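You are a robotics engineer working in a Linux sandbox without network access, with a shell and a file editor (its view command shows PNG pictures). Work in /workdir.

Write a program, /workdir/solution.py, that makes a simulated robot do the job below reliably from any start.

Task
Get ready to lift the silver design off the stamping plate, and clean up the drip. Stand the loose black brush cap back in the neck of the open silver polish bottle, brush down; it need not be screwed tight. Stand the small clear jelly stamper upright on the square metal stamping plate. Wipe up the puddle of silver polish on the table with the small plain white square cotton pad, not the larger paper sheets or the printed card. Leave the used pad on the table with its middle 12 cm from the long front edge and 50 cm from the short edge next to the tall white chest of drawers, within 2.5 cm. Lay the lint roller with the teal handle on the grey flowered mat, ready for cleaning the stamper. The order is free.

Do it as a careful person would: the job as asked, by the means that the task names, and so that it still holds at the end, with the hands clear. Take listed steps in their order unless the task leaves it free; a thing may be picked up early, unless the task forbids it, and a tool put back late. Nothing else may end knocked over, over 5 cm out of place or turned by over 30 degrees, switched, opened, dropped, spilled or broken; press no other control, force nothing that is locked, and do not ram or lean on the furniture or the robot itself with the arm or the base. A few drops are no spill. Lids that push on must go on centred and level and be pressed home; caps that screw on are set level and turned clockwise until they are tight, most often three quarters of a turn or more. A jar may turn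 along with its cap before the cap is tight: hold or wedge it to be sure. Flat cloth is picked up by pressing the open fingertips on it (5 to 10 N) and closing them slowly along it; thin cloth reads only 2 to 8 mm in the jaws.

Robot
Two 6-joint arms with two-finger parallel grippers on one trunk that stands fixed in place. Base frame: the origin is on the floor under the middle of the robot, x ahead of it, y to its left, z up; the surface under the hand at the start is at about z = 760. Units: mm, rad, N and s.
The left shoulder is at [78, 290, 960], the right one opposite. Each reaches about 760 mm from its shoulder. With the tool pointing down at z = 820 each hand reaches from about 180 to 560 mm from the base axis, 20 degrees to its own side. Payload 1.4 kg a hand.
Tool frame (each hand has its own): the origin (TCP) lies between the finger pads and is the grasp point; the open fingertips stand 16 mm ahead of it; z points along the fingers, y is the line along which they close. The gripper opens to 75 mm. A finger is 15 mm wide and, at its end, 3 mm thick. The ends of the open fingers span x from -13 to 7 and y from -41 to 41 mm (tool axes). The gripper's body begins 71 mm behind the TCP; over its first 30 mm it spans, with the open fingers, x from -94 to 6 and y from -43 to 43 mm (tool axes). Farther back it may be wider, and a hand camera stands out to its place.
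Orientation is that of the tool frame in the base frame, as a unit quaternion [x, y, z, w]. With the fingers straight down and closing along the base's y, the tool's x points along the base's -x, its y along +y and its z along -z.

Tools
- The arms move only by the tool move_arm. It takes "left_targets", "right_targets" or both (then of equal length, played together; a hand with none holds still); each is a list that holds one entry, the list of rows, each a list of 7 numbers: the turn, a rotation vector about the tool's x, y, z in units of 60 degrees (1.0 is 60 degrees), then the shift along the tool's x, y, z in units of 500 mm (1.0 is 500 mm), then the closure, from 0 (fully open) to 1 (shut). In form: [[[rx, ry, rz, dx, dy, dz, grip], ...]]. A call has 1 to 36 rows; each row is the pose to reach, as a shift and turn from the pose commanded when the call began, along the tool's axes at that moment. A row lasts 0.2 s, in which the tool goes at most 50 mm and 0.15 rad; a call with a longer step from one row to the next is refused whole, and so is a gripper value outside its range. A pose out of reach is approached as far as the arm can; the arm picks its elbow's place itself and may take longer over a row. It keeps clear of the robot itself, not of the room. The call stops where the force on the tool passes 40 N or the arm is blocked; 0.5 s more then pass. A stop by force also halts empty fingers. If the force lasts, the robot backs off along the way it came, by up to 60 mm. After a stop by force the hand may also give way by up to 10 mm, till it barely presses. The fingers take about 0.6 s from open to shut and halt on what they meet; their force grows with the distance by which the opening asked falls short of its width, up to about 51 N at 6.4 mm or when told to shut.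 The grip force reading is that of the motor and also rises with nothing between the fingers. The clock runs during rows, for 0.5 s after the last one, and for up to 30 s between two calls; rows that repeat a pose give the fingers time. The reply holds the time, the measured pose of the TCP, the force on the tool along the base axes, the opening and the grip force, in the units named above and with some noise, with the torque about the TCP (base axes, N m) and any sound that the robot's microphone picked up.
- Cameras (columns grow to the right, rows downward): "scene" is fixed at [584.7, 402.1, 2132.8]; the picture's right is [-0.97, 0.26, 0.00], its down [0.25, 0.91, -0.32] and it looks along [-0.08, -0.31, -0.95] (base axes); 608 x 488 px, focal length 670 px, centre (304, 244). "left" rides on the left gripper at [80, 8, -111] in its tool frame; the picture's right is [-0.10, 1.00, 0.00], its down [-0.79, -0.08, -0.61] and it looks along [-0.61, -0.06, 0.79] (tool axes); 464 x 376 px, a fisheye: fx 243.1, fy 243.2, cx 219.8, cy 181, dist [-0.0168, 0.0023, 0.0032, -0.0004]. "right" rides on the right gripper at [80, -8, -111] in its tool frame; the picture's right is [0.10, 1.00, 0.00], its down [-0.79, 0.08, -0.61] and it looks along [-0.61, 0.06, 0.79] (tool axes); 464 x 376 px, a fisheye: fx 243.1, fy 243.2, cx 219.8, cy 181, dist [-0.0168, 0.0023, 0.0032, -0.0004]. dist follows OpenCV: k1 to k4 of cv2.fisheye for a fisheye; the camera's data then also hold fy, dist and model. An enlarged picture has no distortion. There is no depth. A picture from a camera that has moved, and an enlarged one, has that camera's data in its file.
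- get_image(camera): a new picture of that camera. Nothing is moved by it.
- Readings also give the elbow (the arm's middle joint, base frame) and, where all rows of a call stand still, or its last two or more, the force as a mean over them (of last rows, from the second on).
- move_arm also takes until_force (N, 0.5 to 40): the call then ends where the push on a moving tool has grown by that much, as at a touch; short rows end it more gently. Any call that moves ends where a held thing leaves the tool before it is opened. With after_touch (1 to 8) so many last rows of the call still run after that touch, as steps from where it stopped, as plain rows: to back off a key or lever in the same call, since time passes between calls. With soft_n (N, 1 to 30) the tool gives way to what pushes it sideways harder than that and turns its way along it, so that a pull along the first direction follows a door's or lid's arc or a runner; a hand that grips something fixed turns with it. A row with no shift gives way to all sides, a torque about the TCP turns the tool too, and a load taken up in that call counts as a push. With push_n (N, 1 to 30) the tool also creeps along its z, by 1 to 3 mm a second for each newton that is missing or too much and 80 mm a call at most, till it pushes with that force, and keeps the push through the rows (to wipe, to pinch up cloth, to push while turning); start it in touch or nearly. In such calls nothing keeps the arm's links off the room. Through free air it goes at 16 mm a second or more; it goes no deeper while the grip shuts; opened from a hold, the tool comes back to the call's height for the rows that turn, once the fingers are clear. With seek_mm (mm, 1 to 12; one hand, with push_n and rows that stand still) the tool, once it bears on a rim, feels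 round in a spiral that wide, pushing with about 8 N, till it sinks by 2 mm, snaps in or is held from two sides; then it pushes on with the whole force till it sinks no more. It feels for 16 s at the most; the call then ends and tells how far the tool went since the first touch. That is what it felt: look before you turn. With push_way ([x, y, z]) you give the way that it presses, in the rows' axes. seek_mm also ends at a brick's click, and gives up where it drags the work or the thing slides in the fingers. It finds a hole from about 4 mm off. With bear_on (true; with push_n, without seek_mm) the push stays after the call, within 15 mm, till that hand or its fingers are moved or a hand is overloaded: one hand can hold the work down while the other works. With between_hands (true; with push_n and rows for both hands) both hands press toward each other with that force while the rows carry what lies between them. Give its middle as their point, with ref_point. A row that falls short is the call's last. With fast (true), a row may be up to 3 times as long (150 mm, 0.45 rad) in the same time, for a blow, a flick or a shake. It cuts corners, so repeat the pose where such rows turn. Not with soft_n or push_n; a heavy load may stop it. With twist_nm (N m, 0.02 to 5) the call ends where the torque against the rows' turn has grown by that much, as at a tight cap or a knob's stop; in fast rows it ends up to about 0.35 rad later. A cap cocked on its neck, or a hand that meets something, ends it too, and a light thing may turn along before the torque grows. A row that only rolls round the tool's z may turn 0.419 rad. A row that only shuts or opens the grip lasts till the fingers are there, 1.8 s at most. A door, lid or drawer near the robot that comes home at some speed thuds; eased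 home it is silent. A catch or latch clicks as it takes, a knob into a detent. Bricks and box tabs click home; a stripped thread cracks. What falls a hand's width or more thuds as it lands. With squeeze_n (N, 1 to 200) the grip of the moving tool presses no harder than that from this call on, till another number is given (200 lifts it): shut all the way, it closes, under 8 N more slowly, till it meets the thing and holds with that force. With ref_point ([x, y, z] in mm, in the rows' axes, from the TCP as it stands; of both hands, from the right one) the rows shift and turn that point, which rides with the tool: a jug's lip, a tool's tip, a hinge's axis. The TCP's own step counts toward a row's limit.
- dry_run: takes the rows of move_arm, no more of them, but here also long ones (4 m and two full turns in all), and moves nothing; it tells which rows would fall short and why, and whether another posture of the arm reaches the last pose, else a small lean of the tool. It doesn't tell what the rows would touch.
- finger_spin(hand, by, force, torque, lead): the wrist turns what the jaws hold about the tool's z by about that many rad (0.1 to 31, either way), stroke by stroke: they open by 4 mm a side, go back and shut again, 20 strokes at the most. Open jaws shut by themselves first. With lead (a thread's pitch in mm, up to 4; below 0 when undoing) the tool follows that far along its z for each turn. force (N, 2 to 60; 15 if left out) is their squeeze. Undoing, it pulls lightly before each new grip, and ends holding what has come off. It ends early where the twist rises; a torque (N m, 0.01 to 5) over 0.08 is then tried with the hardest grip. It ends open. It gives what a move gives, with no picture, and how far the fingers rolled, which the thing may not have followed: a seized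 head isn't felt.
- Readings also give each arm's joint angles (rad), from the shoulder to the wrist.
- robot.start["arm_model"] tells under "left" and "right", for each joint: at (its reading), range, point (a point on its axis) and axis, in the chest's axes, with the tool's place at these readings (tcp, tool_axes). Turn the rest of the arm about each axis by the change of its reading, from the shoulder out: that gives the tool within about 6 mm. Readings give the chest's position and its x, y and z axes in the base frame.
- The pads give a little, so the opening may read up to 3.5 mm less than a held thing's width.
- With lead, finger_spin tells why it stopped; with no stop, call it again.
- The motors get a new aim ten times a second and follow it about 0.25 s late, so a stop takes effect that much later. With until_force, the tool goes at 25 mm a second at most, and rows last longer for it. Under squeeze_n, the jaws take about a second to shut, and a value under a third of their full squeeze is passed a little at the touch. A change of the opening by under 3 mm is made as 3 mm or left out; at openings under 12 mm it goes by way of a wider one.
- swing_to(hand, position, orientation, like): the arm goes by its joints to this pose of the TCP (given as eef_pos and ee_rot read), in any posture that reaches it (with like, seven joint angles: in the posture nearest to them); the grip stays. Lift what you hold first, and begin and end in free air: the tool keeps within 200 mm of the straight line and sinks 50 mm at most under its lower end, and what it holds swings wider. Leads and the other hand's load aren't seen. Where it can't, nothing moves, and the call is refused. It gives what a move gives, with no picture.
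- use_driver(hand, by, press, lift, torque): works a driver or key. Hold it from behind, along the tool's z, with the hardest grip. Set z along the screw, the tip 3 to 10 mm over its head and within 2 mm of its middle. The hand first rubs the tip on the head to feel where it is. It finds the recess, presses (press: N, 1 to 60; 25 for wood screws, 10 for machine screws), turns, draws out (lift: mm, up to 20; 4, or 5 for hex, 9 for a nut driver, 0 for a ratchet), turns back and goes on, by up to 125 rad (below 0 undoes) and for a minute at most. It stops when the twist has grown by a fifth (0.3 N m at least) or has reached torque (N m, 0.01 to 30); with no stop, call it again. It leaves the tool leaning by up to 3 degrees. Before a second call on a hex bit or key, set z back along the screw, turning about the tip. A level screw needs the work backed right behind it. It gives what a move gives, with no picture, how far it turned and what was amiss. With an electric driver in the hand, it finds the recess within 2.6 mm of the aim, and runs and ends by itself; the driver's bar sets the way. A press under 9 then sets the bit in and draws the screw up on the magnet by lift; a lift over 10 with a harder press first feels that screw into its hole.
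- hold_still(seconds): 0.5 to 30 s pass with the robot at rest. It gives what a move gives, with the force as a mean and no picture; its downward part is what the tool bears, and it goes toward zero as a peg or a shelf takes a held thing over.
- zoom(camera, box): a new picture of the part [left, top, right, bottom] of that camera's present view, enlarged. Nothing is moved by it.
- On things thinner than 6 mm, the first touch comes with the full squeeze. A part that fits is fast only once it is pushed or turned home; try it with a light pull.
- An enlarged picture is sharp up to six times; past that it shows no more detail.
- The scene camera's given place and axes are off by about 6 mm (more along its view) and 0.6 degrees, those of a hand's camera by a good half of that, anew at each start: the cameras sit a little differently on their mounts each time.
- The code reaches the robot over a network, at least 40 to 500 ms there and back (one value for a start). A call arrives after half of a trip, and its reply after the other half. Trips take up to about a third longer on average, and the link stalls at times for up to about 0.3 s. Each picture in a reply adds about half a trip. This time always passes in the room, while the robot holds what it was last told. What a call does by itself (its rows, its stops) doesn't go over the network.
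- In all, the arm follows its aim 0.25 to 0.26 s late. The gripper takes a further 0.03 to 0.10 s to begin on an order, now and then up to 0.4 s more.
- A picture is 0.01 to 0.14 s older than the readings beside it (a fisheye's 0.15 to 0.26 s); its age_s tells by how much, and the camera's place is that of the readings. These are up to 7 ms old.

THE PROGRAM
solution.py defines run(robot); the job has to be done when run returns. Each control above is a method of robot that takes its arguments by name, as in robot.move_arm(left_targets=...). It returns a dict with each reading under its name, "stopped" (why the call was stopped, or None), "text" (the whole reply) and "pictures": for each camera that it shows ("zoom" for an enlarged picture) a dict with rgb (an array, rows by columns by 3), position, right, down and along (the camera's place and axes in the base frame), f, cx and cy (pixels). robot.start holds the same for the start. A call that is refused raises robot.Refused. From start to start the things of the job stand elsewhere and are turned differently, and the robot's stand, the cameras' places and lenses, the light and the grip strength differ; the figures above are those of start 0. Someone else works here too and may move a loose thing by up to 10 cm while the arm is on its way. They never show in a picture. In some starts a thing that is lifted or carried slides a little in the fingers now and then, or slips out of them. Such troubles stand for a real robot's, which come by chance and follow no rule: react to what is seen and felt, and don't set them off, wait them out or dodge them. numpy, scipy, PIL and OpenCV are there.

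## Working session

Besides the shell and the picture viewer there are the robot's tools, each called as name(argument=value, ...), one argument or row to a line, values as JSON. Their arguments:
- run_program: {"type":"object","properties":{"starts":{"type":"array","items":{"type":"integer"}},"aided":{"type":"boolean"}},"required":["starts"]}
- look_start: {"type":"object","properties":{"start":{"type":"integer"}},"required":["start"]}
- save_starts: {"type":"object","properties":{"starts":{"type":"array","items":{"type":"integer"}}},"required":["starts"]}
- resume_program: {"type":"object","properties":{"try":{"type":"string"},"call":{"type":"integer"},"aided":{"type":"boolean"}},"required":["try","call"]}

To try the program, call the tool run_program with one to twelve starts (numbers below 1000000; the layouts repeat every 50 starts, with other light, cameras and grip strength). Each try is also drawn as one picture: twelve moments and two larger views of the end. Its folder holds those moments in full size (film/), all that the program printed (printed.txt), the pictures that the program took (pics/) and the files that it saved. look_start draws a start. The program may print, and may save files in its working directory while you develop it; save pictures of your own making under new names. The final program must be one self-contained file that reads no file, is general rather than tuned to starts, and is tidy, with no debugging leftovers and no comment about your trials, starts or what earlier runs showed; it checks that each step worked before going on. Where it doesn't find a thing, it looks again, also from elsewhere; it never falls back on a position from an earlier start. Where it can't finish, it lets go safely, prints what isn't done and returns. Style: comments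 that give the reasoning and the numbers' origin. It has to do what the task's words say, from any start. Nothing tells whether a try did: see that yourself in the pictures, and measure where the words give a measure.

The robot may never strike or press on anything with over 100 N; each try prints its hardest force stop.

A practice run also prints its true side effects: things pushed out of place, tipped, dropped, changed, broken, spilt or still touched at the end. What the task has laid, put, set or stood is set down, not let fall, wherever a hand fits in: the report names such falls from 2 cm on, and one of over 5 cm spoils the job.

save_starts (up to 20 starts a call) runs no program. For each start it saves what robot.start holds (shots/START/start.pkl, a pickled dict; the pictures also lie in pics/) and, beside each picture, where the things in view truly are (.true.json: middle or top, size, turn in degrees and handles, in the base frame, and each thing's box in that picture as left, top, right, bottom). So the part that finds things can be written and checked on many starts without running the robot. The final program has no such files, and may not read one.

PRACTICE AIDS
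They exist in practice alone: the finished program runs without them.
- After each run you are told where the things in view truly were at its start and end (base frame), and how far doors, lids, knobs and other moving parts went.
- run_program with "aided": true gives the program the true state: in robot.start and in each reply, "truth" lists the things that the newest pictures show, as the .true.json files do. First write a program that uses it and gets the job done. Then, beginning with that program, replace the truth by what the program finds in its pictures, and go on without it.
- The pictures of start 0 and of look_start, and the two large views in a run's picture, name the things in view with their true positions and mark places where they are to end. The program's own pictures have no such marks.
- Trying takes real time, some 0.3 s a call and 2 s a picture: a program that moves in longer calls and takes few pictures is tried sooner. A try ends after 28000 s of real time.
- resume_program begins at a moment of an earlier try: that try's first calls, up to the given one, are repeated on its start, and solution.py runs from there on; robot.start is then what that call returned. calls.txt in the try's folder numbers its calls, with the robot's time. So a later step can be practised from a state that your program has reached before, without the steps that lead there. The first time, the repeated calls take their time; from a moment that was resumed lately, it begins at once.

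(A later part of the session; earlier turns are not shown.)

View /workdir/v/b.png

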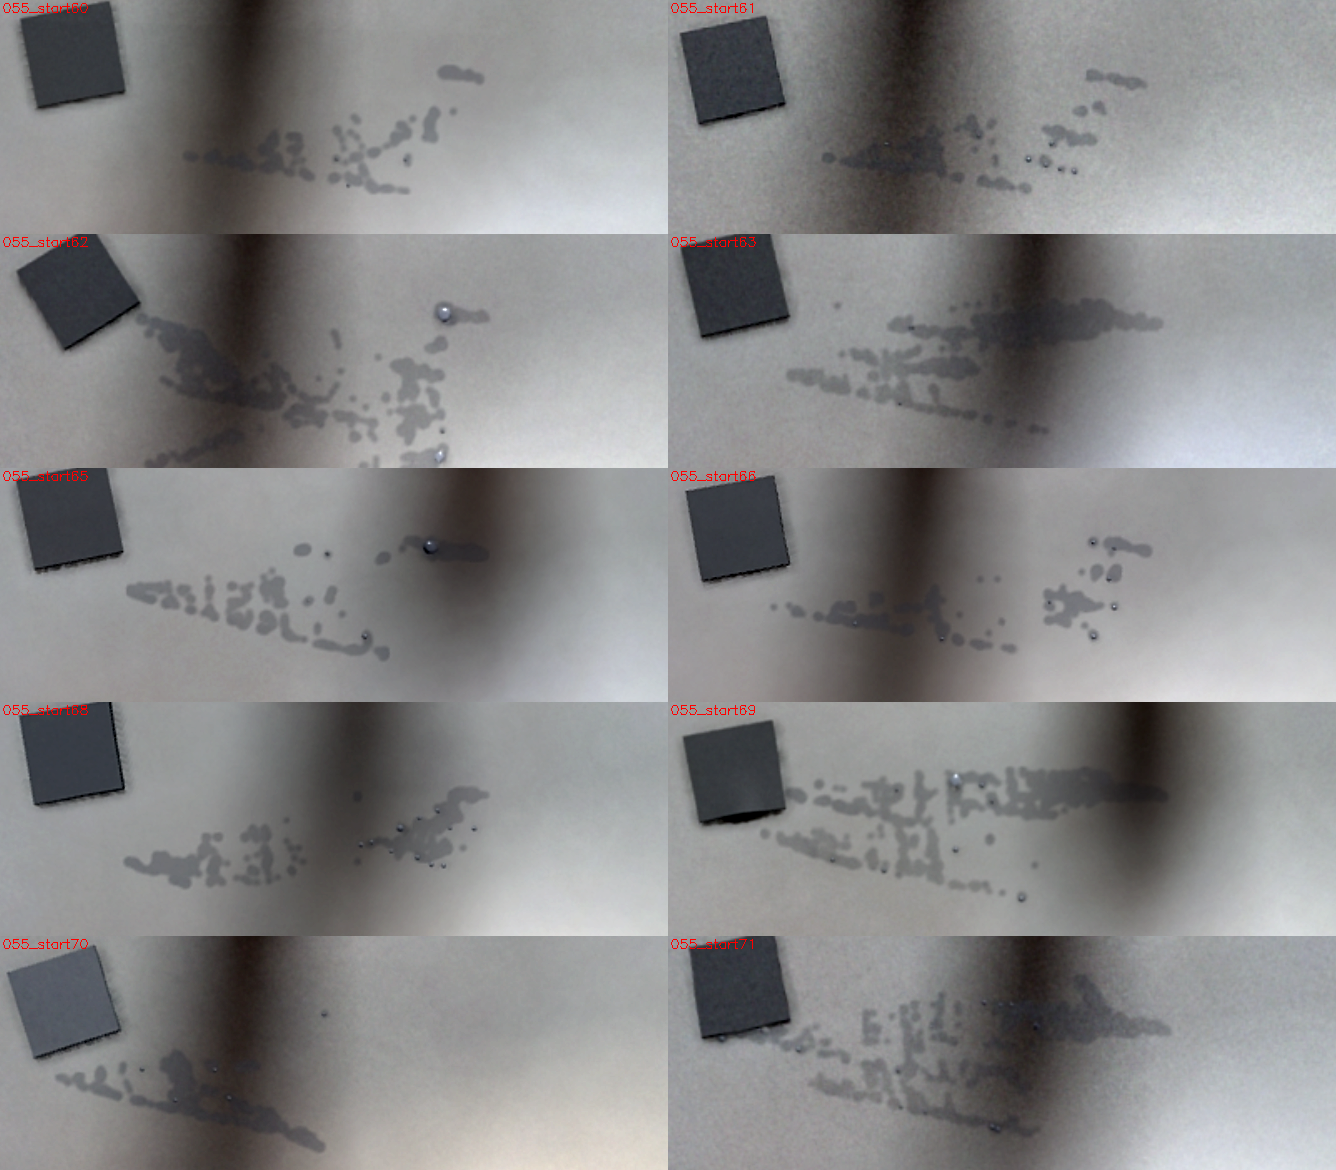

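```bash
cd /workdir; wc -l exp*.py; for f in exp*.py; do if grep -qi "pad\|wipe\|puddle" $f; then echo "=== $f"; cut -c1-220 $f | head -45; fi; done | head -220; ls runs | cut -d_ -f1 | uniq -c | tr '\n' ' '
```

```text
   93 exp1.py
   16 exp10.py
   29 exp11.py
   50 exp12.py
   37 exp13.py
   36 exp14.py
   33 exp15.py
   33 exp16.py
   28 exp2.py
   25 exp3.py
   30 exp4.py
   51 exp5.py
   44 exp6.py
   20 exp7.py
   18 exp8.py
   40 exp9.py
  583 total
=== exp11.py
from exp5 import *
PAD.least_close=0.05
def run(robot):
    try: run_(robot)
    except Exception as e:
        import traceback;log(traceback.format_exc());print(repr(e)[:150])
def run_(robot):
    s=int(os.getcwd().split('start')[-1]);v=dict(dict(push=1,step=5,up=None,off=0,op=24,end=38,wait=0,back=5),**VARIANT[s]);print(*(f'{k}{x}' for k,x in VARIANT[s].items()))
    j,a=begin(robot);S=j.survey;P=S.puddles()[0].mean(0)[:2]
    def measure(t):
        mid=at_height(P+[-20,10],760);pl=Plan(j.mat.scene.cover(corners(mid,(100,170)),.4),mid,(100,170),.5);dev.keep('m'+t,pl.view)
    class E(PadSlide):
        def over(s,h): p,R=super().over(h);return p+[0,v['off'],0],R
    def go(to,step,tol):
        for k in range(5):
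            way=at_height(to+[0,v['off']]-a.pose()[0][:2],0)
            if np.linalg.norm(way)<tol: break
            a.glide(a.pose()[0]+way,step,push_n=e.PUSH);a.locate()
        e.x=np.r_[a.pose()[0][:2]-[0,v['off']],e.x[2]]
    def snap(t): dev.keep('w'+t,a.picture(),x=e.x)
    measure('0');e=E([a],S,[(*(P+[0,40]),5)]);e.OPENING,e.PUSH=v['op'],v['push']
    a.swing([a.aside(300,400,.5),a.solve(*e.over(130))[0]],opening=e.OPENING);e.press();go(P-[0,72],5,7)
    if v['up'] is None: go(P+[0,v['end']],v['step'],15)
    else:
        a.play([(a.aim[0]+v['up']*UP,a.aim[1])]*2);p=a.pose()[0];a.glide(at_height(P+[0,v['end']+v['off']],p[2]),v['step']);a.locate();e.x=np.r_[a.pose()[0][:2]-[0,v['off']],e.x[2]]
    snap('0');log('F',a.reply['right_contact_force'],a.pose()[0]);e.PUSH=1
    if v['wait']: robot.hold_still(seconds=v['wait']);snap('1')
    go(P-[0,75],v['back'],15);e.release();a.withdraw();measure('1')
VARIANT={9:dict(up=1.5),1:dict(up=1.5),6:dict(up=3),13:dict(step=4),0:dict(step=6),4:dict(up=1.5,step=3),19:dict(up=1.5,step=7),2:dict(off=-15),8:dict(off=-15,step=2.5),7:dict(op=8),10:dict(push=6,wait=20),11:dict(op=40,
=== exp12.py
from exp5 import *
PAD.least_close=0.05
def run(robot):
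    try: run_(robot)
    except Exception as e:
        import traceback;log(traceback.format_exc());print(repr(e)[:150])
def run_(robot):
    s=int(os.getcwd().split('start')[-1]);v=VARIANT[s];print(v)
    j,a=begin(robot);S=j.survey;P=S.puddles()[0].mean(0)[:2]
    def measure(t):
        mid=at_height(P+[-20,10],760);pl=Plan(j.mat.scene.cover(corners(mid,(100,170)),.4),mid,(100,170),.5);dev.keep('m'+t,pl.view)
        S.places[PAD]=PAD.find(pl,3)[0][0]
    def go(to,step=5,tol=10):
        for k in range(5):
            way=at_height(to-a.pose()[0][:2],0)
            if np.linalg.norm(way)<tol: break
            a.glide(a.pose()[0]+way,step,push_n=e.PUSH);a.locate()
        e.x=np.r_[a.pose()[0][:2],e.x[2]];log('at',a.pose()[0][:2]-P,'to',to-P,k)
    def path(stops,step=5):
        p=a.pose()[0];a.glide([p+at_height(d,0) for d in stops],step,push_n=e.PUSH);a.locate();log('path end',a.pose()[0][:2]-P)
    def new():
        e=PadSlide([a],S,[(*(P+[0,40]),5)]);a.swing([a.aside(300,400,.5),a.solve(*e.over(130))[0]],opening=e.OPENING);e.press();return e
    def done(t): go(P-[0,75],5,15);e.release();a.withdraw();measure(t)
    measure('0');e=new();go(P-[0,72],5,7);go(P+[0,38],5,15)
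    if v=='wait':
        done('1')
        for _ in range(12): robot.hold_still(seconds=30)
        measure('2');e=new();go(P+[0,38],5,15)
    if v=='rest':
        go(P+[0,55],5,6)
        for _ in range(6): robot.hold_still(seconds=30)
    if v.startswith('circle'):
        r=float(v[6:]);t=np.linspace(0,6*np.pi,73);path(np.c_[r*np.sin(t),r*(1-np.cos(t))*.7])
    if v=='far': go(P+[0,85])
    if v=='farfast': go(P+[0,85],15)
    if v=='ystrokes':
        for _ in range(2): go(P+[0,75]);go(P+[0,25])
    if v=='xstrokes':
        go(P+[0,55])
        for _ in range(2): go(P+[-25,55]);go(P+[25,55])
    if v=='faststrokes':
        for _ in range(3): go(P+[0,75],15);go(P+[0,15],15)
    if v=='slowstrokes':
        for _ in range(2): go(P+[0,70],1.5);go(P+[0,25],1.5)
    if v=='hardstrokes':
=== exp13.py
from exp5 import *
PAD.least_close=0.05
def run(robot):
    try: run_(robot)
    except Exception as e:
        import traceback;log(traceback.format_exc());print(repr(e)[:150])
def run_(robot):
    s=int(os.getcwd().split('start')[-1]);v=VARIANT[s];print(v)
    j,a=begin(robot);S=j.survey;P=S.puddles()[0].mean(0)[:2]
    def measure(t):
        mid=at_height(P+[-20,10],760);pl=Plan(j.mat.scene.cover(corners(mid,(100,170)),.4),mid,(100,170),.5);dev.keep('m'+t,pl.view)
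        S.places[PAD]=PAD.find(pl,3)[0][0]
    def go(to,step=5,tol=10):
        for k in range(5):
            way=at_height(to-a.pose()[0][:2],0)
            if np.linalg.norm(way)<tol: break
            a.glide(a.pose()[0]+way,step,push_n=e.PUSH);a.locate()
        e.x=np.r_[a.pose()[0][:2],e.x[2]];log('at',a.pose()[0][:2]-P,'to',to-P,k)
    def path(stops,step=5):
        p=a.pose()[0];a.glide([p+at_height(d,0) for d in stops],step,push_n=e.PUSH);a.locate();log('path end',a.pose()[0][:2]-P)
    def new():
        e=PadSlide([a],S,[(*(P+[0,40]),5)]);a.swing([a.aside(300,400,.5),a.solve(*e.over(130))[0]],opening=e.OPENING);e.press();return e
    def done(t): go(P-[0,75],5,15);e.release();a.withdraw();measure(t)
    def snap(t): dev.keep('w'+t,a.picture(),x=e.x);log('lead',a.aim[0]-a.reading()[0],a.reply['right_contact_force'])
    measure('0');e=new();go(P-[0,72],5,7)
    if v.startswith('soak'):
        go(P+[0,float(v[4:])],5,15);snap('0');e.release();a.withdraw();measure('1')
        for _ in range(3): robot.hold_still(seconds=30)
        measure('2');e=new()
    if v=='squeeze':
        go(P+[0,38],5,15);done('1');e=new();a.play([a.aim]*36,push_n=25);a.play([a.aim]*36,push_n=25);snap('0');a.play([a.aim]*36,push_n=1);go(P-[0,150]);e.release();a.withdraw();measure('2');return
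    if v=='steps':
        for k,y in enumerate((-40,-25,-10,5,20,35,50)): go(P+[0,y],5,8);snap(str(k))
    if v=='halves':
        for k,y in enumerate((-20,10,40)): go(P+[0,y],5,12);snap(str(k))
    done('3')
VARIANT={9:'soak38',1:'soak10',6:'squeeze',13:'steps',4:'halves',19:'soak-10'}
=== exp14.py
from exp5 import *
PAD.least_close=0.05
def run(robot):
    try: run_(robot)
    except Exception as e:
        import traceback;log(traceback.format_exc());print(repr(e)[:150])
def run_(robot):
    s=int(os.getcwd().split('start')[-1]);v=VARIANT[s];print(v)
    j,a=begin(robot);S=j.survey;P=S.puddles()[0].mean(0)[:2]
    def measure(t):
        mid=at_height(P+[-20,-70],760);pl=Plan(j.mat.scene.cover(corners(mid,(100,220)),.4),mid,(100,220),.5);dev.keep('m'+t,pl.view)
        S.places[PAD]=PAD.find(pl,3)[0][0]
    def go(to,step=5,tol=10):
        for k in range(5):
            way=at_height(to-a.pose()[0][:2],0)
            if np.linalg.norm(way)<tol: break
            a.glide(a.pose()[0]+way,step,push_n=e.PUSH);a.locate()
        e.x=np.r_[a.pose()[0][:2],e.x[2]];log('at',a.pose()[0][:2]-P,'to',to-P,k)
    def path(stops,step=5):
        p=a.pose()[0];a.glide([p+at_height(d,0) for d in stops],step,push_n=e.PUSH);a.locate();log('path end',a.pose()[0][:2]-P)
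    def new():
        e=PadSlide([a],S,[(*(P+[0,40]),5)]);a.swing([a.aside(300,400,.5),a.solve(*e.over(130))[0]],opening=e.OPENING);e.press();return e
    def done(t): go(P-[0,75],5,15);e.release();a.withdraw();measure(t)
    def snap(t): dev.keep('w'+t,a.picture(),x=e.x);log('lead',a.aim[0]-a.reading()[0],a.reply['right_contact_force'])
    def off(t): e.release();a.withdraw();measure(t)
    measure('0');e=new()
    if v.startswith('long'):
        go(P+[-68,-70]);go(P+[-68,62]);go(P+[0,62],5,5);go(P-[0,220],float(v[4:]),30);snap('0');off('1')
    if v=='stepsback':
        go(P+[-68,-70]);go(P+[-68,62]);go(P+[0,62],5,5)
        for k,y in enumerate((20,-20,-60,-100,-140,-180,-220)): go(P+[0,y],5,15);snap(str(k))
        off('1')
    if v.startswith('clean'):
        go(P-[0,72],5,7);go(P+[0,38],float(v[5:]),15);done('1');e=new()
        go(P+[-68,-70]);go(P+[-68,105]);go(P+[0,105],5,5);snap('0');go(P-[0,60],5,30);snap('1');go(P-[0,220],5,30);snap('2');off('2')
VARIANT={9:'long5',1:'long2.5',6:'long10',13:'stepsback',19:'clean5',8:'clean3'}
=== exp15.py
from exp5 import *
PAD.least_close=0.05
def run(robot):
    try: run_(robot)
    except Exception as e:
        import traceback;log(traceback.format_exc());print(repr(e)[:150])
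def run_(robot):
    s=int(os.getcwd().split('start')[-1]);v=VARIANT[s];print(v)
    j,a=begin(robot);S=j.survey;P=S.puddles()[0].mean(0)[:2]
    def measure(t):
        mid=at_height(P+[-20,10],760);pl=Plan(j.mat.scene.cover(corners(mid,(100,170)),.4),mid,(100,170),.5);dev.keep('m'+t,pl.view)
        S.places[PAD]=PAD.find(pl,3)[0][0]
    def go(to,step=5,tol=10):
        for k in range(5):
            way=at_height(to-a.pose()[0][:2],0)
            if np.linalg.norm(way)<tol: break
            a.glide(a.pose()[0]+way,step,push_n=e.PUSH);a.locate()
        e.x=np.r_[a.pose()[0][:2],e.x[2]];log('at',a.pose()[0][:2]-P,'to',to-P,k)
    def path(stops,step=5):
        p=a.pose()[0];a.glide([p+at_height(d,0) for d in stops],step,push_n=e.PUSH);a.locate();log('path end',a.pose()[0][:2]-P)
    def new():
        e=PadSlide([a],S,[(*(P+[0,40]),5)]);a.swing([a.aside(300,400,.5),a.solve(*e.over(130))[0]],opening=e.OPENING);e.press();return e
    def done(t): go(P-[0,75],5,15);e.release();a.withdraw();measure(t)
    def off(t): e.release();a.withdraw();measure(t)
    measure('0')
    ys={'bites':(-47,-40,-30,-15,5,25),'bites2':(-44,-34,-20,0,25)}[v]
    for k,y in enumerate(ys):
        e=new();go(P+[0,y-15],5,5);go(P+[0,y],1.5,3);go(P+[0,min(y-30,-45)],1.5,5);off(str(k+1))
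    for k,x in enumerate((-25,-10,5)):
        e=new()
        if k==0: go(P+[-68,-30]);go(P+[-68,57],5,4)
        go(P+[x,57],1.5,3);go(P+[-60,57],1.5,5);off(str(k+7))
VARIANT={9:'bites',19:'bites2'}
=== exp16.py
from exp5 import *
PAD.least_close=0.05
def run(robot):
    try: run_(robot)
    except Exception as e:
        import traceback;log(traceback.format_exc());print(repr(e)[:150])
def run_(robot):
    s=int(os.getcwd().split('start')[-1]);v=VARIANT[s];print(v)
    j,a=begin(robot);S=j.survey;P=S.puddles()[0].mean(0)[:2]
    def measure(t):
        mid=at_height(P+[-20,-70],760);pl=Plan(j.mat.scene.cover(corners(mid,(100,220)),.4),mid,(100,220),.5);dev.keep('m'+t,pl.view)
        S.places[PAD]=PAD.find(pl,3)[0][0]
    def go(to,step=5,tol=10):
        for k in range(5):
            way=at_height(to-a.pose()[0][:2],0)
            if np.linalg.norm(way)<tol: break
            a.glide(a.pose()[0]+way,step,push_n=e.PUSH);a.locate()
        e.x=np.r_[a.pose()[0][:2],e.x[2]];log('at',a.pose()[0][:2]-P,'to',to-P,k)
    def path(stops,step=5):
        p=a.pose()[0];a.glide([p+at_height(d,0) for d in stops],step,push_n=e.PUSH);a.locate();log('path end',a.pose()[0][:2]-P)
    def new():
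        e=PadSlide([a],S,[(*(P+[0,40]),5)]);a.swing([a.aside(300,400,.5),a.solve(*e.over(130))[0]],opening=e.OPENING);e.press();return e
    def done(t): go(P-[0,75],5,15);e.release();a.withdraw();measure(t)
    def snap(t): dev.keep('w'+t,a.picture(),x=e.x);log('lead',a.aim[0]-a.reading()[0],a.reply['right_contact_force'])
    def off(t): e.release();a.withdraw();measure(t)
    measure('0');e=new()
    if v.startswith('regather'):
        go(P-[0,72],5,7);go(P+[0,38],5,15)
        if v=='regather2': go(P+[0,15],5,8);go(P+[0,40],5,8);go(P+[0,15],5,8);go(P+[0,40],5,8)
        done('1');e=new();go(P+[0,50],1.5,6);go(P+[0,10],1,10);done('2')
    if v.startswith('fill'):
        go(P+[-68,-70]);go(P+[-68,62]);go(P+[0,62],5,5);go(P+[0,-5],1,5);snap('0');go(P-[0,220],float(v[4:]),30);snap('1');off('1')
VARIANT={9:'regather',1:'regather',7:'regather2',11:'regather2',6:'fill5',13:'fill10',19:'fill20',8:'fill7'}
=== exp2.py
      1 003       1 004       1 005       6 006       1 007       1 008       1 009       2 010       1 011       2 012       1 013       1 014       2 015       2 016       2 017       2 018       2 019       2 020       2 021       2 022       2 023       1 024       1 025      12 026       2 027       6 028       6 029       4 030       3 031       3 032       8 033       2 034       1 035       1 036       3 037       1 038      10 039       4 040       4 041      12 042      12 043       6 044       6 045       2 046       8 047      10 048       8 049       6 050       8 051       9 052       8 053      10 054      10 055 
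```

```bash
cd /workdir; cp solution.py stub.py; cp -r src src_056; python -c "import dev;open('solution.py','w').write(dev.source())"; python -c "
import ast;ast.parse(open('solution.py').read());print('ok')"; grep -n "open(\|pickle\|truth\|import " solution.py; awk 'length>120' solution.py | wc -l
```

```text
ok
9:import contextlib
10:import copy
11:import itertools
13:import cv2
14:import numpy as np
15:from scipy import ndimage
16:from scipy.optimize import least_squares
17:from scipy.spatial.transform import Rotation
469:    The readings differ from the truth mostly by a fixed offset of each joint. These offsets are
0
```

run_program(
  starts=[30,31,32,33,34,35,36,37,38,39],
)

```text
start 30: the program ran to its end; ended at 895 s after 521 calls; force stops 0; side effects: none; picture: runs/056_start30/film.png
truly, at the start (base frame, mm): polish brush cap middle [641.0, 35.0, 770.0], turned 32.0 degrees; silver stamping polish middle [548.0, -46.0, 785.0], turned -168.0 degrees; jelly stamper middle [720.0, 179.0, 784.0], turned 166.0 degrees; penguin stamping plate middle [639.0, 62.0, 762.0], turned 126.0 degrees; cotton pad middle [400.0, -100.0, 761.0], its own corners [[369.0, -77.0, 761.0], [377.0, -131.0, 761.0], [431.0, -123.0, 761.0], [423.0, -69.0, 761.0]], 100% lying open; table front strip top [355.0, 50.0, 760.0], turned -90.0 degrees; lint roller middle [316.0, 410.0, 783.0], turned 14.0 degrees; flowered work mat middle [648.0, 50.0, 761.0], turned -90.0 degrees; polish brush cap middle [555.0, -205.0, 798.0], turned -115.0 degrees; practice nail on the grey stand middle [533.0, 165.0, 778.0], turned -78.0 degrees; blue stamping polish middle [555.0, -205.0, 783.0], turned -115.0 degrees; practice nail on the white stand middle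 [540.0, 220.0, 778.0], turned -95.0 degrees; polish brush cap middle [565.0, -265.0, 798.0], turned -101.0 degrees; sticky roll middle [365.0, 423.0, 783.0], turned to -0.0 degrees (shut 0.0, open 360.0); white stamping polish middle [565.0, -265.0, 783.0], turned -101.0 degrees; practice nail on the pink stand middle [550.0, 305.0, 777.0], turned -86.0 degrees
truly, at the end (base frame, mm): polish brush cap middle [544.0, -45.0, 804.0], turned -38.0 degrees; silver stamping polish middle [544.0, -45.0, 785.0], turned -167.0 degrees; jelly stamper middle [638.0, 62.0, 785.0], turned 159.0 degrees; penguin stamping plate middle [639.0, 62.0, 762.0], turned 126.0 degrees; cotton pad middle [348.0, -199.0, 761.0], its own corners [[314.0, -181.0, 761.0], [330.0, -234.0, 761.0], [382.0, -217.0, 761.0], [365.0, -165.0, 761.0]], 100% lying open; table front strip top [355.0, 50.0, 760.0], turned -90.0 degrees; lint roller middle [598.0, 119.0, 784.0], turned 53.0 degrees; flowered work mat middle [648.0, 50.0, 761.0], turned -90.0 degrees
truly, parts that move: sticky roll turns from 0 (shut) to 360 (open) degrees: -0 at the start, -1.7 to 3.6 on the way, -1.7 at the end; jelly stamper head slides from 0 (shut) to 4 (open) mm: -0 at the start, -0 to -0 on the way, -0 at the end; dryer fan turns from 0 (shut) to 360 (open) degrees: 0 at the start, 0 to 0 on the way, 0 at the end
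All steps are done.

start 31: the program ran to its end; ended at 653 s after 449 calls; force stops 0; side effects: none; picture: runs/056_start31/film.png
truly, at the start (base frame, mm): polish brush cap middle [591.0, 35.0, 770.0], turned 32.0 degrees; silver stamping polish middle [521.0, -11.0, 785.0], turned -39.0 degrees; jelly stamper middle [559.0, 144.0, 784.0], turned -140.0 degrees; penguin stamping plate middle [589.0, 62.0, 762.0], turned 126.0 degrees; cotton pad middle [350.0, -100.0, 761.0], its own corners [[319.0, -77.0, 761.0], [327.0, -131.0, 761.0], [381.0, -123.0, 761.0], [373.0, -69.0, 761.0]], 100% lying open; table front strip top [305.0, 50.0, 760.0], turned -90.0 degrees; lint roller middle [360.0, 316.0, 783.0], turned -28.0 degrees; flowered work mat middle [598.0, 50.0, 761.0], turned -90.0 degrees; sticky roll middle [405.0, 292.0, 783.0], turned to -0.0 degrees (shut 0.0, open 360.0); polish brush cap middle [505.0, -205.0, 798.0], turned -115.0 degrees; practice nail on the grey stand middle [483.0, 165.0, 778.0], turned -78.0 degrees; polish brush cap middle [515.0, -265.0, 798.0], turned -101.0 degrees; blue stamping polish middle [505.0, -205.0, 783.0], turned -115.0 degrees; practice nail on the white stand middle [490.0, 220.0, 778.0], turned -95.0 degrees; white stamping polish middle [515.0, -265.0, 783.0], turned -101.0 degrees; polish brush cap middle [575.0, -210.0, 798.0], turned -87.0 degrees
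truly, at the end (base frame, mm): polish brush cap middle [520.0, -12.0, 804.0], turned -35.0 degrees; silver stamping polish middle [520.0, -12.0, 785.0], turned -39.0 degrees; jelly stamper middle [589.0, 61.0, 785.0], turned -162.0 degrees; penguin stamping plate middle [589.0, 62.0, 762.0], turned 126.0 degrees; cotton pad middle [307.0, -200.0, 761.0], its own corners [[276.0, -177.0, 761.0], [283.0, -231.0, 761.0], [338.0, -223.0, 761.0], [330.0, -170.0, 761.0]], 100% lying open; table front strip top [305.0, 50.0, 760.0], turned -90.0 degrees; lint roller middle [587.0, 152.0, 784.0], turned 29.0 degrees; flowered work mat middle [598.0, 50.0, 761.0], turned -90.0 degrees
truly, parts that move: sticky roll turns from 0 (shut) to 360 (open) degrees: -0 at the start, -0.5 to 4.3 on the way, -0.5 at the end; jelly stamper head slides from 0 (shut) to 4 (open) mm: -0 at the start, -0 to -0 on the way, -0 at the end
All steps are done.

start 32: the program ran to its end; ended at 500 s after 343 calls; force stops 0; side effects: none; picture: runs/056_start32/film.png
truly, at the start (base frame, mm): polish brush cap middle [541.0, 85.0, 770.0], turned 32.0 degrees; silver stamping polish middle [434.0, 6.0, 785.0], turned -134.0 degrees; jelly stamper middle [553.0, 243.0, 784.0], turned -5.0 degrees; penguin stamping plate middle [539.0, 112.0, 762.0], turned 126.0 degrees; cotton pad middle [300.0, -50.0, 761.0], its own corners [[269.0, -27.0, 761.0], [277.0, -81.0, 761.0], [331.0, -73.0, 761.0], [323.0, -19.0, 761.0]], 100% lying open; table front strip top [255.0, 100.0, 760.0], turned -90.0 degrees; lint roller middle [328.0, 421.0, 783.0], turned -87.0 degrees; flowered work mat middle [548.0, 100.0, 761.0], turned -90.0 degrees; polish brush cap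 middle [455.0, -155.0, 798.0], turned -115.0 degrees; practice nail on the grey stand middle [433.0, 215.0, 778.0], turned -78.0 degrees; sticky roll middle [331.0, 370.0, 783.0], turned to -0.0 degrees (shut 0.0, open 360.0); practice nail on the white stand middle [440.0, 270.0, 778.0], turned -95.0 degrees; blue stamping polish middle [455.0, -155.0, 783.0], turned -115.0 degrees; polish brush cap middle [465.0, -215.0, 798.0], turned -101.0 degrees; polish brush cap middle [525.0, -160.0, 798.0], turned -87.0 degrees; white stamping polish middle [465.0, -215.0, 783.0], turned -101.0 degrees
truly, at the end (base frame, mm): polish brush cap middle [432.0, 5.0, 804.0], turned -104.0 degrees; silver stamping polish middle [432.0, 5.0, 785.0], turned -134.0 degrees; jelly stamper middle [541.0, 112.0, 785.0], turned -19.0 degrees; penguin stamping plate middle [539.0, 112.0, 762.0], turned 126.0 degrees; cotton pad middle [250.0, -151.0, 761.0], its own corners [[218.0, -131.0, 761.0], [230.0, -182.0, 761.0], [283.0, -170.0, 761.0], [269.0, -118.0, 761.0]], 100% lying open; table front strip top [255.0, 100.0, 760.0], turned -90.0 degrees; lint roller middle [531.0, 205.0, 784.0], turned -142.0 degrees; flowered work mat middle [548.0, 100.0, 761.0], turned -90.0 degrees; practice nail on the yellow stand middle [455.0, 415.0, 777.0], turned -68.0 degrees; practice nail on the pink stand middle [450.0, 355.0, 777.0], turned -86.0 degrees; dotting tool middle [462.0, 481.0, 764.0], turned -4.0 degrees; clean-up brush middle [465.0, 523.0, 764.0], turned 3.0 degrees; polish brush cap middle [470.0, -280.0, 798.0], turned -59.0 degrees; practice nail on the white stand middle [440.0, 270.0, 778.0], turned -95.0 degrees
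truly, parts that move: sticky roll turns from 0 (shut) to 360 (open) degrees: -0 at the start, -0 to 2.5 on the way, 2.2 at the end; jelly stamper head slides from 0 (shut) to 4 (open) mm: -0 at the start, -0 to -0 on the way, -0 at the end
All steps are done.

start 33: the program ran to its end; ended at 950 s after 552 calls; force stops 0; side effects: none; picture: runs/056_start33/film.png
truly, at the start (base frame, mm): polish brush cap middle [641.0, -15.0, 770.0], turned 32.0 degrees; silver stamping polish middle [543.0, -76.0, 785.0], turned -125.0 degrees; jelly stamper middle [654.0, 161.0, 784.0], turned 15.0 degrees; penguin stamping plate middle [639.0, 12.0, 762.0], turned 126.0 degrees; cotton pad middle [400.0, -150.0, 761.0], its own corners [[369.0, -127.0, 761.0], [377.0, -181.0, 761.0], [431.0, -173.0, 761.0], [423.0, -119.0, 761.0]], 100% lying open; table front strip top [355.0, 0.0, 760.0], turned -90.0 degrees; lint roller middle [395.0, 378.0, 783.0], turned -153.0 degrees; flowered work mat middle [648.0, 0.0, 761.0], turned -90.0 degrees; sticky roll middle [349.0, 354.0, 783.0], turned to -0.0 degrees (shut 0.0, open 360.0); practice nail on the grey stand middle [533.0, 115.0, 778.0], turned -78.0 degrees; practice nail on the white stand middle [540.0, 170.0, 778.0], turned -95.0 degrees; polish brush cap middle [555.0, -255.0, 798.0], turned -115.0 degrees; blue stamping polish middle [555.0, -255.0, 783.0], turned -115.0 degrees; practice nail on the pink stand middle [550.0, 255.0, 777.0], turned -86.0 degrees; polish brush cap middle [565.0, -315.0, 798.0], turned -101.0 degrees; practice nail on the black stand middle [600.0, 175.0, 778.0], turned -104.0 degrees
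truly, at the end (base frame, mm): polish brush cap middle [543.0, -76.0, 804.0], turned -27.0 degrees; silver stamping polish middle [543.0, -76.0, 785.0], turned -123.0 degrees; jelly stamper middle [639.0, 12.0, 785.0], turned -6.0 degrees; penguin stamping plate middle [639.0, 12.0, 762.0], turned 126.0 degrees; cotton pad middle [355.0, -251.0, 761.0], its own corners [[325.0, -227.0, 761.0], [331.0, -281.0, 761.0], [385.0, -276.0, 761.0], [379.0, -221.0, 761.0]], 100% lying open; table front strip top [355.0, 0.0, 760.0], turned -90.0 degrees; lint roller middle [630.0, 100.0, 784.0], turned -142.0 degrees; flowered work mat middle [648.0, 0.0, 761.0], turned -90.0 degrees
truly, parts that move: sticky roll turns from 0 (shut) to 360 (open) degrees: -0 at the start, -70.1 to 0.2 on the way, -67.2 at the end; jelly stamper head slides from 0 (shut) to 4 (open) mm: -0 at the start, -0 to -0 on the way, -0 at the end
Could not lay the lint roller on the mat this time: the left arm was stopped: stopped in row 19 (left hand): the held thing left the tool; the commanded pose is now the measured one
All steps are done.

start 34: the program ran to its end; ended at 887 s after 522 calls; force stops 0; side effects: none; picture: runs/056_start34/film.png
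truly, at the start (base frame, mm): polish brush cap middle [641.0, 35.0, 770.0], turned 32.0 degrees; silver stamping polish middle [545.0, -19.0, 785.0], turned 30.0 degrees; jelly stamper middle [710.0, 77.0, 784.0], turned 159.0 degrees; penguin stamping plate middle [639.0, 62.0, 762.0], turned 126.0 degrees; cotton pad middle [400.0, -100.0, 761.0], its own corners [[369.0, -77.0, 761.0], [377.0, -131.0, 761.0], [431.0, -123.0, 761.0], [423.0, -69.0, 761.0]], 100% lying open; table front strip top [355.0, 50.0, 760.0], turned -90.0 degrees; lint roller middle [392.0, 375.0, 783.0], turned 133.0 degrees; flowered work mat middle [648.0, 50.0, 761.0], turned -90.0 degrees; polish brush cap middle [555.0, -205.0, 798.0], turned -115.0 degrees; practice nail on the grey stand middle [533.0, 165.0, 778.0], turned -78.0 degrees; sticky roll middle [358.0, 412.0, 783.0], turned to -0.0 degrees (shut 0.0, open 360.0); practice nail on the white stand middle [540.0, 220.0, 778.0], turned -95.0 degrees; blue stamping polish middle [555.0, -205.0, 783.0], turned -115.0 degrees; polish brush cap middle [565.0, -265.0, 798.0], turned -101.0 degrees; white stamping polish middle [565.0, -265.0, 783.0], turned -101.0 degrees; practice nail on the pink stand middle [550.0, 305.0, 777.0], turned -86.0 degrees
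truly, at the end (base frame, mm): polish brush cap middle [545.0, -23.0, 804.0], turned -27.0 degrees; silver stamping polish middle [545.0, -23.0, 785.0], turned 32.0 degrees; jelly stamper middle [636.0, 62.0, 785.0], turned 166.0 degrees; penguin stamping plate middle [639.0, 62.0, 762.0], turned 126.0 degrees; cotton pad middle [353.0, -204.0, 761.0], its own corners [[322.0, -181.0, 761.0], [331.0, -235.0, 761.0], [385.0, -227.0, 761.0], [376.0, -173.0, 761.0]], 100% lying open; table front strip top [355.0, 50.0, 760.0], turned -90.0 degrees; lint roller middle [613.0, 135.0, 784.0], turned 46.0 degrees; flowered work mat middle [648.0, 50.0, 761.0], turned -90.0 degrees
truly, parts that move: sticky roll turns from 0 (shut) to 360 (open) degrees: -0 at the start, -0.7 to 1.1 on the way, -0.2 at the end; jelly stamper head slides from 0 (shut) to 4 (open) mm: -0 at the start, -0 to -0 on the way, -0 at the end
All steps are done.

start 35: the program ran to its end; ended at 587 s after 415 calls; force stops 0; side effects: none; picture: runs/056_start35/film.png
truly, at the start (base frame, mm): polish brush cap middle [641.0, -15.0, 770.0], turned 32.0 degrees; silver stamping polish middle [601.0, -115.0, 785.0], turned 60.0 degrees; jelly stamper middle [667.0, 75.0, 784.0], turned 106.0 degrees; penguin stamping plate middle [639.0, 12.0, 762.0], turned 126.0 degrees; cotton pad middle [400.0, -150.0, 761.0], its own corners [[369.0, -127.0, 761.0], [377.0, -181.0, 761.0], [431.0, -173.0, 761.0], [423.0, -119.0, 761.0]], 100% lying open; table front strip top [355.0, 0.0, 760.0], turned -90.0 degrees; lint roller middle [401.0, 227.0, 783.0], turned -96.0 degrees; flowered work mat middle [648.0, 0.0, 761.0], turned -90.0 degrees; sticky roll middle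 [396.0, 176.0, 783.0], turned to -0.0 degrees (shut 0.0, open 360.0); polish brush cap middle [555.0, -255.0, 798.0], turned -115.0 degrees; blue stamping polish middle [555.0, -255.0, 783.0], turned -115.0 degrees; polish brush cap middle [565.0, -315.0, 798.0], turned -101.0 degrees; white stamping polish middle [565.0, -315.0, 783.0], turned -101.0 degrees; practice nail on the grey stand middle [533.0, 115.0, 778.0], turned -78.0 degrees; polish brush cap middle [625.0, -260.0, 798.0], turned -87.0 degrees; polish brush cap middle [570.0, -380.0, 798.0], turned -59.0 degrees
truly, at the end (base frame, mm): polish brush cap middle [600.0, -117.0, 804.0], turned -43.0 degrees; silver stamping polish middle [600.0, -117.0, 785.0], turned 60.0 degrees; jelly stamper middle [633.0, 8.0, 785.0], turned 84.0 degrees; penguin stamping plate middle [638.0, 12.0, 762.0], turned 126.0 degrees; cotton pad middle [348.0, -249.0, 761.0], its own corners [[317.0, -225.0, 761.0], [324.0, -280.0, 761.0], [378.0, -273.0, 761.0], [371.0, -218.0, 761.0]], 100% lying open; table front strip top [355.0, 0.0, 760.0], turned -90.0 degrees; lint roller middle [566.0, -4.0, 784.0], turned -98.0 degrees; flowered work mat middle [647.0, 0.0, 761.0], turned -90.0 degrees
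truly, parts that move: sticky roll turns from 0 (shut) to 360 (open) degrees: -0 at the start, -6.1 to 1.1 on the way, -6.1 at the end; jelly stamper head slides from 0 (shut) to 4 (open) mm: -0 at the start, -0 to -0 on the way, -0 at the end; dispenser lid turns from 0 (shut) to 125 (open) degrees: 0 at the start, 0 to 0 on the way, 0 at the end
All steps are done.

start 36: the program ran to its end; ended at 1066 s after 568 calls; force stops 0; side effects: none; picture: runs/056_start36/film.png
truly, at the start (base frame, mm): polish brush cap middle [591.0, 35.0, 770.0], turned 32.0 degrees; silver stamping polish middle [534.0, -54.0, 785.0], turned -10.0 degrees; jelly stamper middle [699.0, 139.0, 784.0], turned -35.0 degrees; penguin stamping plate middle [589.0, 62.0, 762.0], turned 126.0 degrees; cotton pad middle [350.0, -100.0, 761.0], its own corners [[319.0, -77.0, 761.0], [327.0, -131.0, 761.0], [381.0, -123.0, 761.0], [373.0, -69.0, 761.0]], 100% lying open; table front strip top [305.0, 50.0, 760.0], turned -90.0 degrees; lint roller middle [387.0, 293.0, 783.0], turned 79.0 degrees; flowered work mat middle [598.0, 50.0, 761.0], turned -90.0 degrees; polish brush cap middle [505.0, -205.0, 798.0], turned -115.0 degrees; blue stamping polish middle [505.0, -205.0, 783.0], turned -115.0 degrees; practice nail on the grey stand middle [483.0, 165.0, 778.0], turned -78.0 degrees; polish brush cap middle [515.0, -265.0, 798.0], turned -101.0 degrees; sticky roll middle [397.0, 344.0, 783.0], turned to -0.0 degrees (shut 0.0, open 360.0); practice nail on the white stand middle [490.0, 220.0, 778.0], turned -95.0 degrees; polish brush cap middle [575.0, -210.0, 798.0], turned -87.0 degrees; white stamping polish middle [515.0, -265.0, 783.0], turned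 -101.0 degrees
truly, at the end (base frame, mm): polish brush cap middle [539.0, -57.0, 804.0], turned -41.0 degrees; silver stamping polish middle [539.0, -57.0, 785.0], turned -13.0 degrees; jelly stamper middle [592.0, 59.0, 785.0], turned -27.0 degrees; penguin stamping plate middle [594.0, 58.0, 762.0], turned 127.0 degrees; cotton pad middle [299.0, -201.0, 761.0], its own corners [[269.0, -176.0, 761.0], [275.0, -231.0, 761.0], [329.0, -225.0, 761.0], [323.0, -170.0, 761.0]], 100% lying open; table front strip top [305.0, 50.0, 760.0], turned -90.0 degrees; lint roller middle [567.0, 142.0, 784.0], turned 45.0 degrees; flowered work mat middle [604.0, 46.0, 761.0], turned -90.0 degrees
truly, parts that move: sticky roll turns from 0 (shut) to 360 (open) degrees: -0 at the start, -4.9 to 18.5 on the way, 18.5 at the end; jelly stamper head slides from 0 (shut) to 4 (open) mm: -0 at the start, -0 to -0 on the way, -0 at the end; dispenser lid turns from 0 (shut) to 125 (open) degrees: 0 at the start, 0 to 0 on the way, 0 at the end
All steps are done.

start 37: the program ran to its end; ended at 781 s after 510 calls; force stops 0; side effects: none; picture: runs/056_start37/film.png
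truly, at the start (base frame, mm): polish brush cap middle [591.0, 85.0, 770.0], turned 32.0 degrees; silver stamping polish middle [534.0, 190.0, 785.0], turned 95.0 degrees; jelly stamper middle [688.0, 239.0, 784.0], turned 19.0 degrees; penguin stamping plate middle [589.0, 112.0, 762.0], turned 126.0 degrees; cotton pad middle [350.0, -50.0, 761.0], its own corners [[319.0, -27.0, 761.0], [327.0, -81.0, 761.0], [381.0, -73.0, 761.0], [373.0, -19.0, 761.0]], 100% lying open; table front strip top [305.0, 100.0, 760.0], turned -90.0 degrees; lint roller middle [313.0, 314.0, 783.0], turned -136.0 degrees; flowered work mat middle [598.0, 100.0, 761.0], turned -90.0 degrees; sticky roll middle [277.0, 278.0, 783.0], turned to -0.0 degrees (shut 0.0, open 360.0); polish brush cap middle [505.0, -155.0, 798.0], turned -115.0 degrees; practice nail on the grey stand middle [483.0, 215.0, 778.0], turned -78.0 degrees; practice nail on the white stand middle [490.0, 270.0, 778.0], turned -95.0 degrees; blue stamping polish middle [505.0, -155.0, 783.0], turned -115.0 degrees; polish brush cap middle [515.0, -215.0, 798.0], turned -101.0 degrees; white stamping polish middle [515.0, -215.0, 783.0], turned -101.0 degrees; practice nail on the pink stand middle [500.0, 355.0, 777.0], turned -86.0 degrees
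truly, at the end (base frame, mm): polish brush cap middle [533.0, 190.0, 804.0], turned 65.0 degrees; silver stamping polish middle [533.0, 190.0, 785.0], turned 95.0 degrees; jelly stamper middle [586.0, 113.0, 785.0], turned -3.0 degrees; penguin stamping plate middle [588.0, 111.0, 762.0], turned 126.0 degrees; cotton pad middle [303.0, -151.0, 761.0], its own corners [[269.0, -134.0, 761.0], [285.0, -184.0, 761.0], [337.0, -168.0, 761.0], [321.0, -117.0, 761.0]], 100% lying open; table front strip top [305.0, 100.0, 760.0], turned -90.0 degrees; lint roller middle [504.0, 40.0, 784.0], turned 89.0 degrees; flowered work mat middle [597.0, 99.0, 761.0], turned -90.0 degrees; practice nail on the yellow stand middle [505.0, 415.0, 777.0], turned -68.0 degrees
truly, parts that move: sticky roll turns from 0 (shut) to 360 (open) degrees: -0 at the start, -1.5 to -0 on the way, -0.4 at the end; jelly stamper head slides from 0 (shut) to 4 (open) mm: -0 at the start, -0 to -0 on the way, -0 at the end
All steps are done.

start 38: the program ran to its end; ended at 21 s after 15 calls; force stops 0; side effects: none; picture: runs/056_start38/film.png
truly, at the start (base frame, mm): polish brush cap middle [655.0, -110.0, 770.0], turned -13.0 degrees; silver stamping polish middle [636.0, -2.0, 785.0], turned 70.0 degrees; jelly stamper middle [706.0, 13.0, 784.0], turned -173.0 degrees; penguin stamping plate middle [672.0, -90.0, 762.0], turned 82.0 degrees; cotton pad middle [389.0, -35.0, 761.0], its own corners [[383.0, 3.0, 761.0], [350.0, -41.0, 761.0], [394.0, -74.0, 761.0], [427.0, -30.0, 761.0]], 100% lying open; table front strip top [463.0, 103.0, 760.0], turned -135.0 degrees; lint roller middle [691.0, 372.0, 783.0], turned 146.0 degrees; flowered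 work mat middle [670.0, -105.0, 761.0], turned -135.0 degrees; polish brush cap middle [424.0, -219.0, 798.0], turned -160.0 degrees; polish brush cap middle [389.0, -269.0, 798.0], turned -146.0 degrees; blue stamping polish middle [424.0, -219.0, 783.0], turned -160.0 degrees; polish brush cap middle [346.0, -318.0, 798.0], turned -104.0 degrees; white stamping polish middle [389.0, -269.0, 783.0], turned -146.0 degrees; polish brush cap middle [470.0, -272.0, 798.0], turned -132.0 degrees; polish brush cap middle [435.0, -322.0, 798.0], turned -118.0 degrees; gel polish bottle middle [346.0, -318.0, 783.0], turned -104.0 degrees
truly, at the end (base frame, mm): polish brush cap middle [655.0, -110.0, 770.0], turned -13.0 degrees; silver stamping polish middle [636.0, -2.0, 785.0], turned 70.0 degrees; jelly stamper middle [706.0, 13.0, 784.0], turned -173.0 degrees; penguin stamping plate middle [672.0, -90.0, 762.0], turned 82.0 degrees; cotton pad middle [389.0, -35.0, 761.0], its own corners [[383.0, 3.0, 761.0], [350.0, -41.0, 761.0], [394.0, -74.0, 761.0], [427.0, -30.0, 761.0]], 100% lying open; table front strip top [463.0, 103.0, 760.0], turned -135.0 degrees; lint roller middle [691.0, 372.0, 783.0], turned 146.0 degrees; flowered work mat middle [670.0, -105.0, 761.0], turned -135.0 degrees; remover bottle cap middle [311.0, -679.0, 888.0], turned -147.0 degrees; mixer cup middle [375.0, -559.0, 818.0], slid to -0.0 (shut 0.0, open 3.0); remover bottle middle [311.0, -679.0, 826.0], turned -147.0 degrees; vortex mixer middle [370.0, -554.0, 785.0], turned -135.0 degrees; polish brush cap middle [346.0, -318.0, 798.0], turned -104.0 degrees; gel polish bottle middle [346.0, -318.0, 783.0], turned -104.0 degrees; polish brush cap middle [389.0, -269.0, 798.0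], turned -146.0 degrees; polish brush cap middle [435.0, -322.0, 798.0], turned -118.0 degrees
truly, parts that move: mixer cup slides from 0 (shut) to 3 (open) mm: -0 at the start, -0 to -0 on the way, -0 at the end; mixer power key slides from 0 (shut) to 2 (open) mm: -0 at the start, -0 to -0 on the way, -0 at the end
The job is not done: the mat's edges are not clear

start 39: the program ran to its end; ended at 30 s after 27 calls; force stops 0; side effects: none; picture: runs/056_start39/film.png
truly, at the start (base frame, mm): polish brush cap middle [655.0, -110.0, 770.0], turned -13.0 degrees; silver stamping polish middle [643.0, -7.0, 785.0], turned 62.0 degrees; jelly stamper middle [728.0, -13.0, 784.0], turned -117.0 degrees; penguin stamping plate middle [672.0, -90.0, 762.0], turned 82.0 degrees; cotton pad middle [389.0, -35.0, 761.0], its own corners [[383.0, 3.0, 761.0], [350.0, -41.0, 761.0], [394.0, -74.0, 761.0], [427.0, -30.0, 761.0]], 100% lying open; table front strip top [463.0, 103.0, 760.0], turned -135.0 degrees; lint roller middle [573.0, 288.0, 783.0], turned -72.0 degrees; flowered work mat middle [670.0, -105.0, 761.0], turned -135.0 degrees; polish brush cap middle [424.0, -219.0, 798.0], turned -160.0 degrees; polish brush cap middle [389.0, -269.0, 798.0], turned -146.0 degrees; polish brush cap middle [347.0, -318.0, 798.0], turned -104.0 degrees; blue stamping polish middle [424.0, -219.0, 783.0], turned -160.0 degrees; white stamping polish middle [389.0, -269.0, 783.0], turned -146.0 degrees; gel polish bottle middle [347.0, -318.0, 783.0], turned -104.0 degrees; polish brush cap middle [470.0, -272.0, 798.0], turned -132.0 degrees; polish brush cap middle [435.0, -322.0, 798.0], turned -118.0 degrees
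truly, at the end (base frame, mm): polish brush cap middle [655.0, -110.0, 770.0], turned -13.0 degrees; silver stamping polish middle [643.0, -7.0, 785.0], turned 62.0 degrees; jelly stamper middle [728.0, -13.0, 784.0], turned -117.0 degrees; penguin stamping plate middle [672.0, -90.0, 762.0], turned 82.0 degrees; cotton pad middle [389.0, -35.0, 761.0], its own corners [[383.0, 3.0, 761.0], [350.0, -41.0, 761.0], [394.0, -74.0, 761.0], [427.0, -30.0, 761.0]], 100% lying open; table front strip top [463.0, 103.0, 760.0], turned -135.0 degrees; lint roller middle [573.0, 288.0, 783.0], turned -72.0 degrees; flowered work mat middle [670.0, -105.0, 761.0], turned -135.0 degrees; remover bottle cap middle [311.0, -679.0, 888.0], turned -147.0 degrees; mixer power key middle [344.0, -520.0, 782.0], slid to -0.0 (shut 0.0, open 2.0); mixer cup middle [375.0, -559.0, 818.0], slid to -0.0 (shut 0.0, open 3.0); remover bottle middle [311.0, -679.0, 826.0], turned -147.0 degrees; vortex mixer middle [370.0, -554.0, 785.0], turned -135.0 degrees; polish brush cap middle [347.0, -318.0, 798.0], turned -104.0 degrees; gel polish bottle middle [347.0, -318.0, 783.0], turned -104.0 degrees; polish brush cap middle [389.0, -269.0, 798.0], turned -146.0 degrees
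truly, parts that move: mixer cup slides from 0 (shut) to 3 (open) mm: -0 at the start, -0 to -0 on the way, -0 at the end; mixer power key slides from 0 (shut) to 2 (open) mm: -0 at the start, -0 to -0 on the way, -0 at the end; sticky roll turns from 0 (shut) to 360 (open) degrees: -0 at the start, -0 to -0 on the way, -0 at the end
The job is not done: the mat's edges are not clear
```

```bash
cd /workdir; ls runs/056_start38 runs/056_start38/pics runs/056_start38/film; cat runs/056_start38/calls.txt | cut -c1-200 | head -20
```

```text
runs/056_start38:
calls.txt
film
film.png
pics
printed.txt
solution.py

runs/056_start38/film:
00_0s.png
01_8s.png
02_8s.png
03_16s.png
04_16s.png
05_16s.png
06_16s.png
07_18s.png
08_18s.png
09_20s.png
10_20s.png
11_21s.png

runs/056_start38/pics:
000_left.json
000_left.png
000_right.json
000_right.png
000_scene.json
000_scene.png
002_zoom.json
002_zoom.png
006_zoom.json
006_zoom.png
009_scene.json
009_scene.png
010_zoom.json
010_zoom.png
011_zoom.json
011_zoom.png
012_scene.json
012_scene.png
013_zoom.json
013_zoom.png
014_zoom.json
014_zoom.png
015_scene.json
015_scene.png
016_zoom.json
016_zoom.png
017_zoom.json
017_zoom.png
1 3.8 s move_arm
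2 4.0 s zoom
3 7.8 s move_arm
4 11.5 s move_arm
5 11.8 s zoom
6 15.7 s move_arm
7 15.9 s get_image
8 16.4 s zoom
9 16.7 s zoom
10 17.8 s get_image
11 18.2 s zoom
12 18.6 s zoom
13 20.2 s get_image
14 20.6 s zoom
15 20.9 s zoom
```

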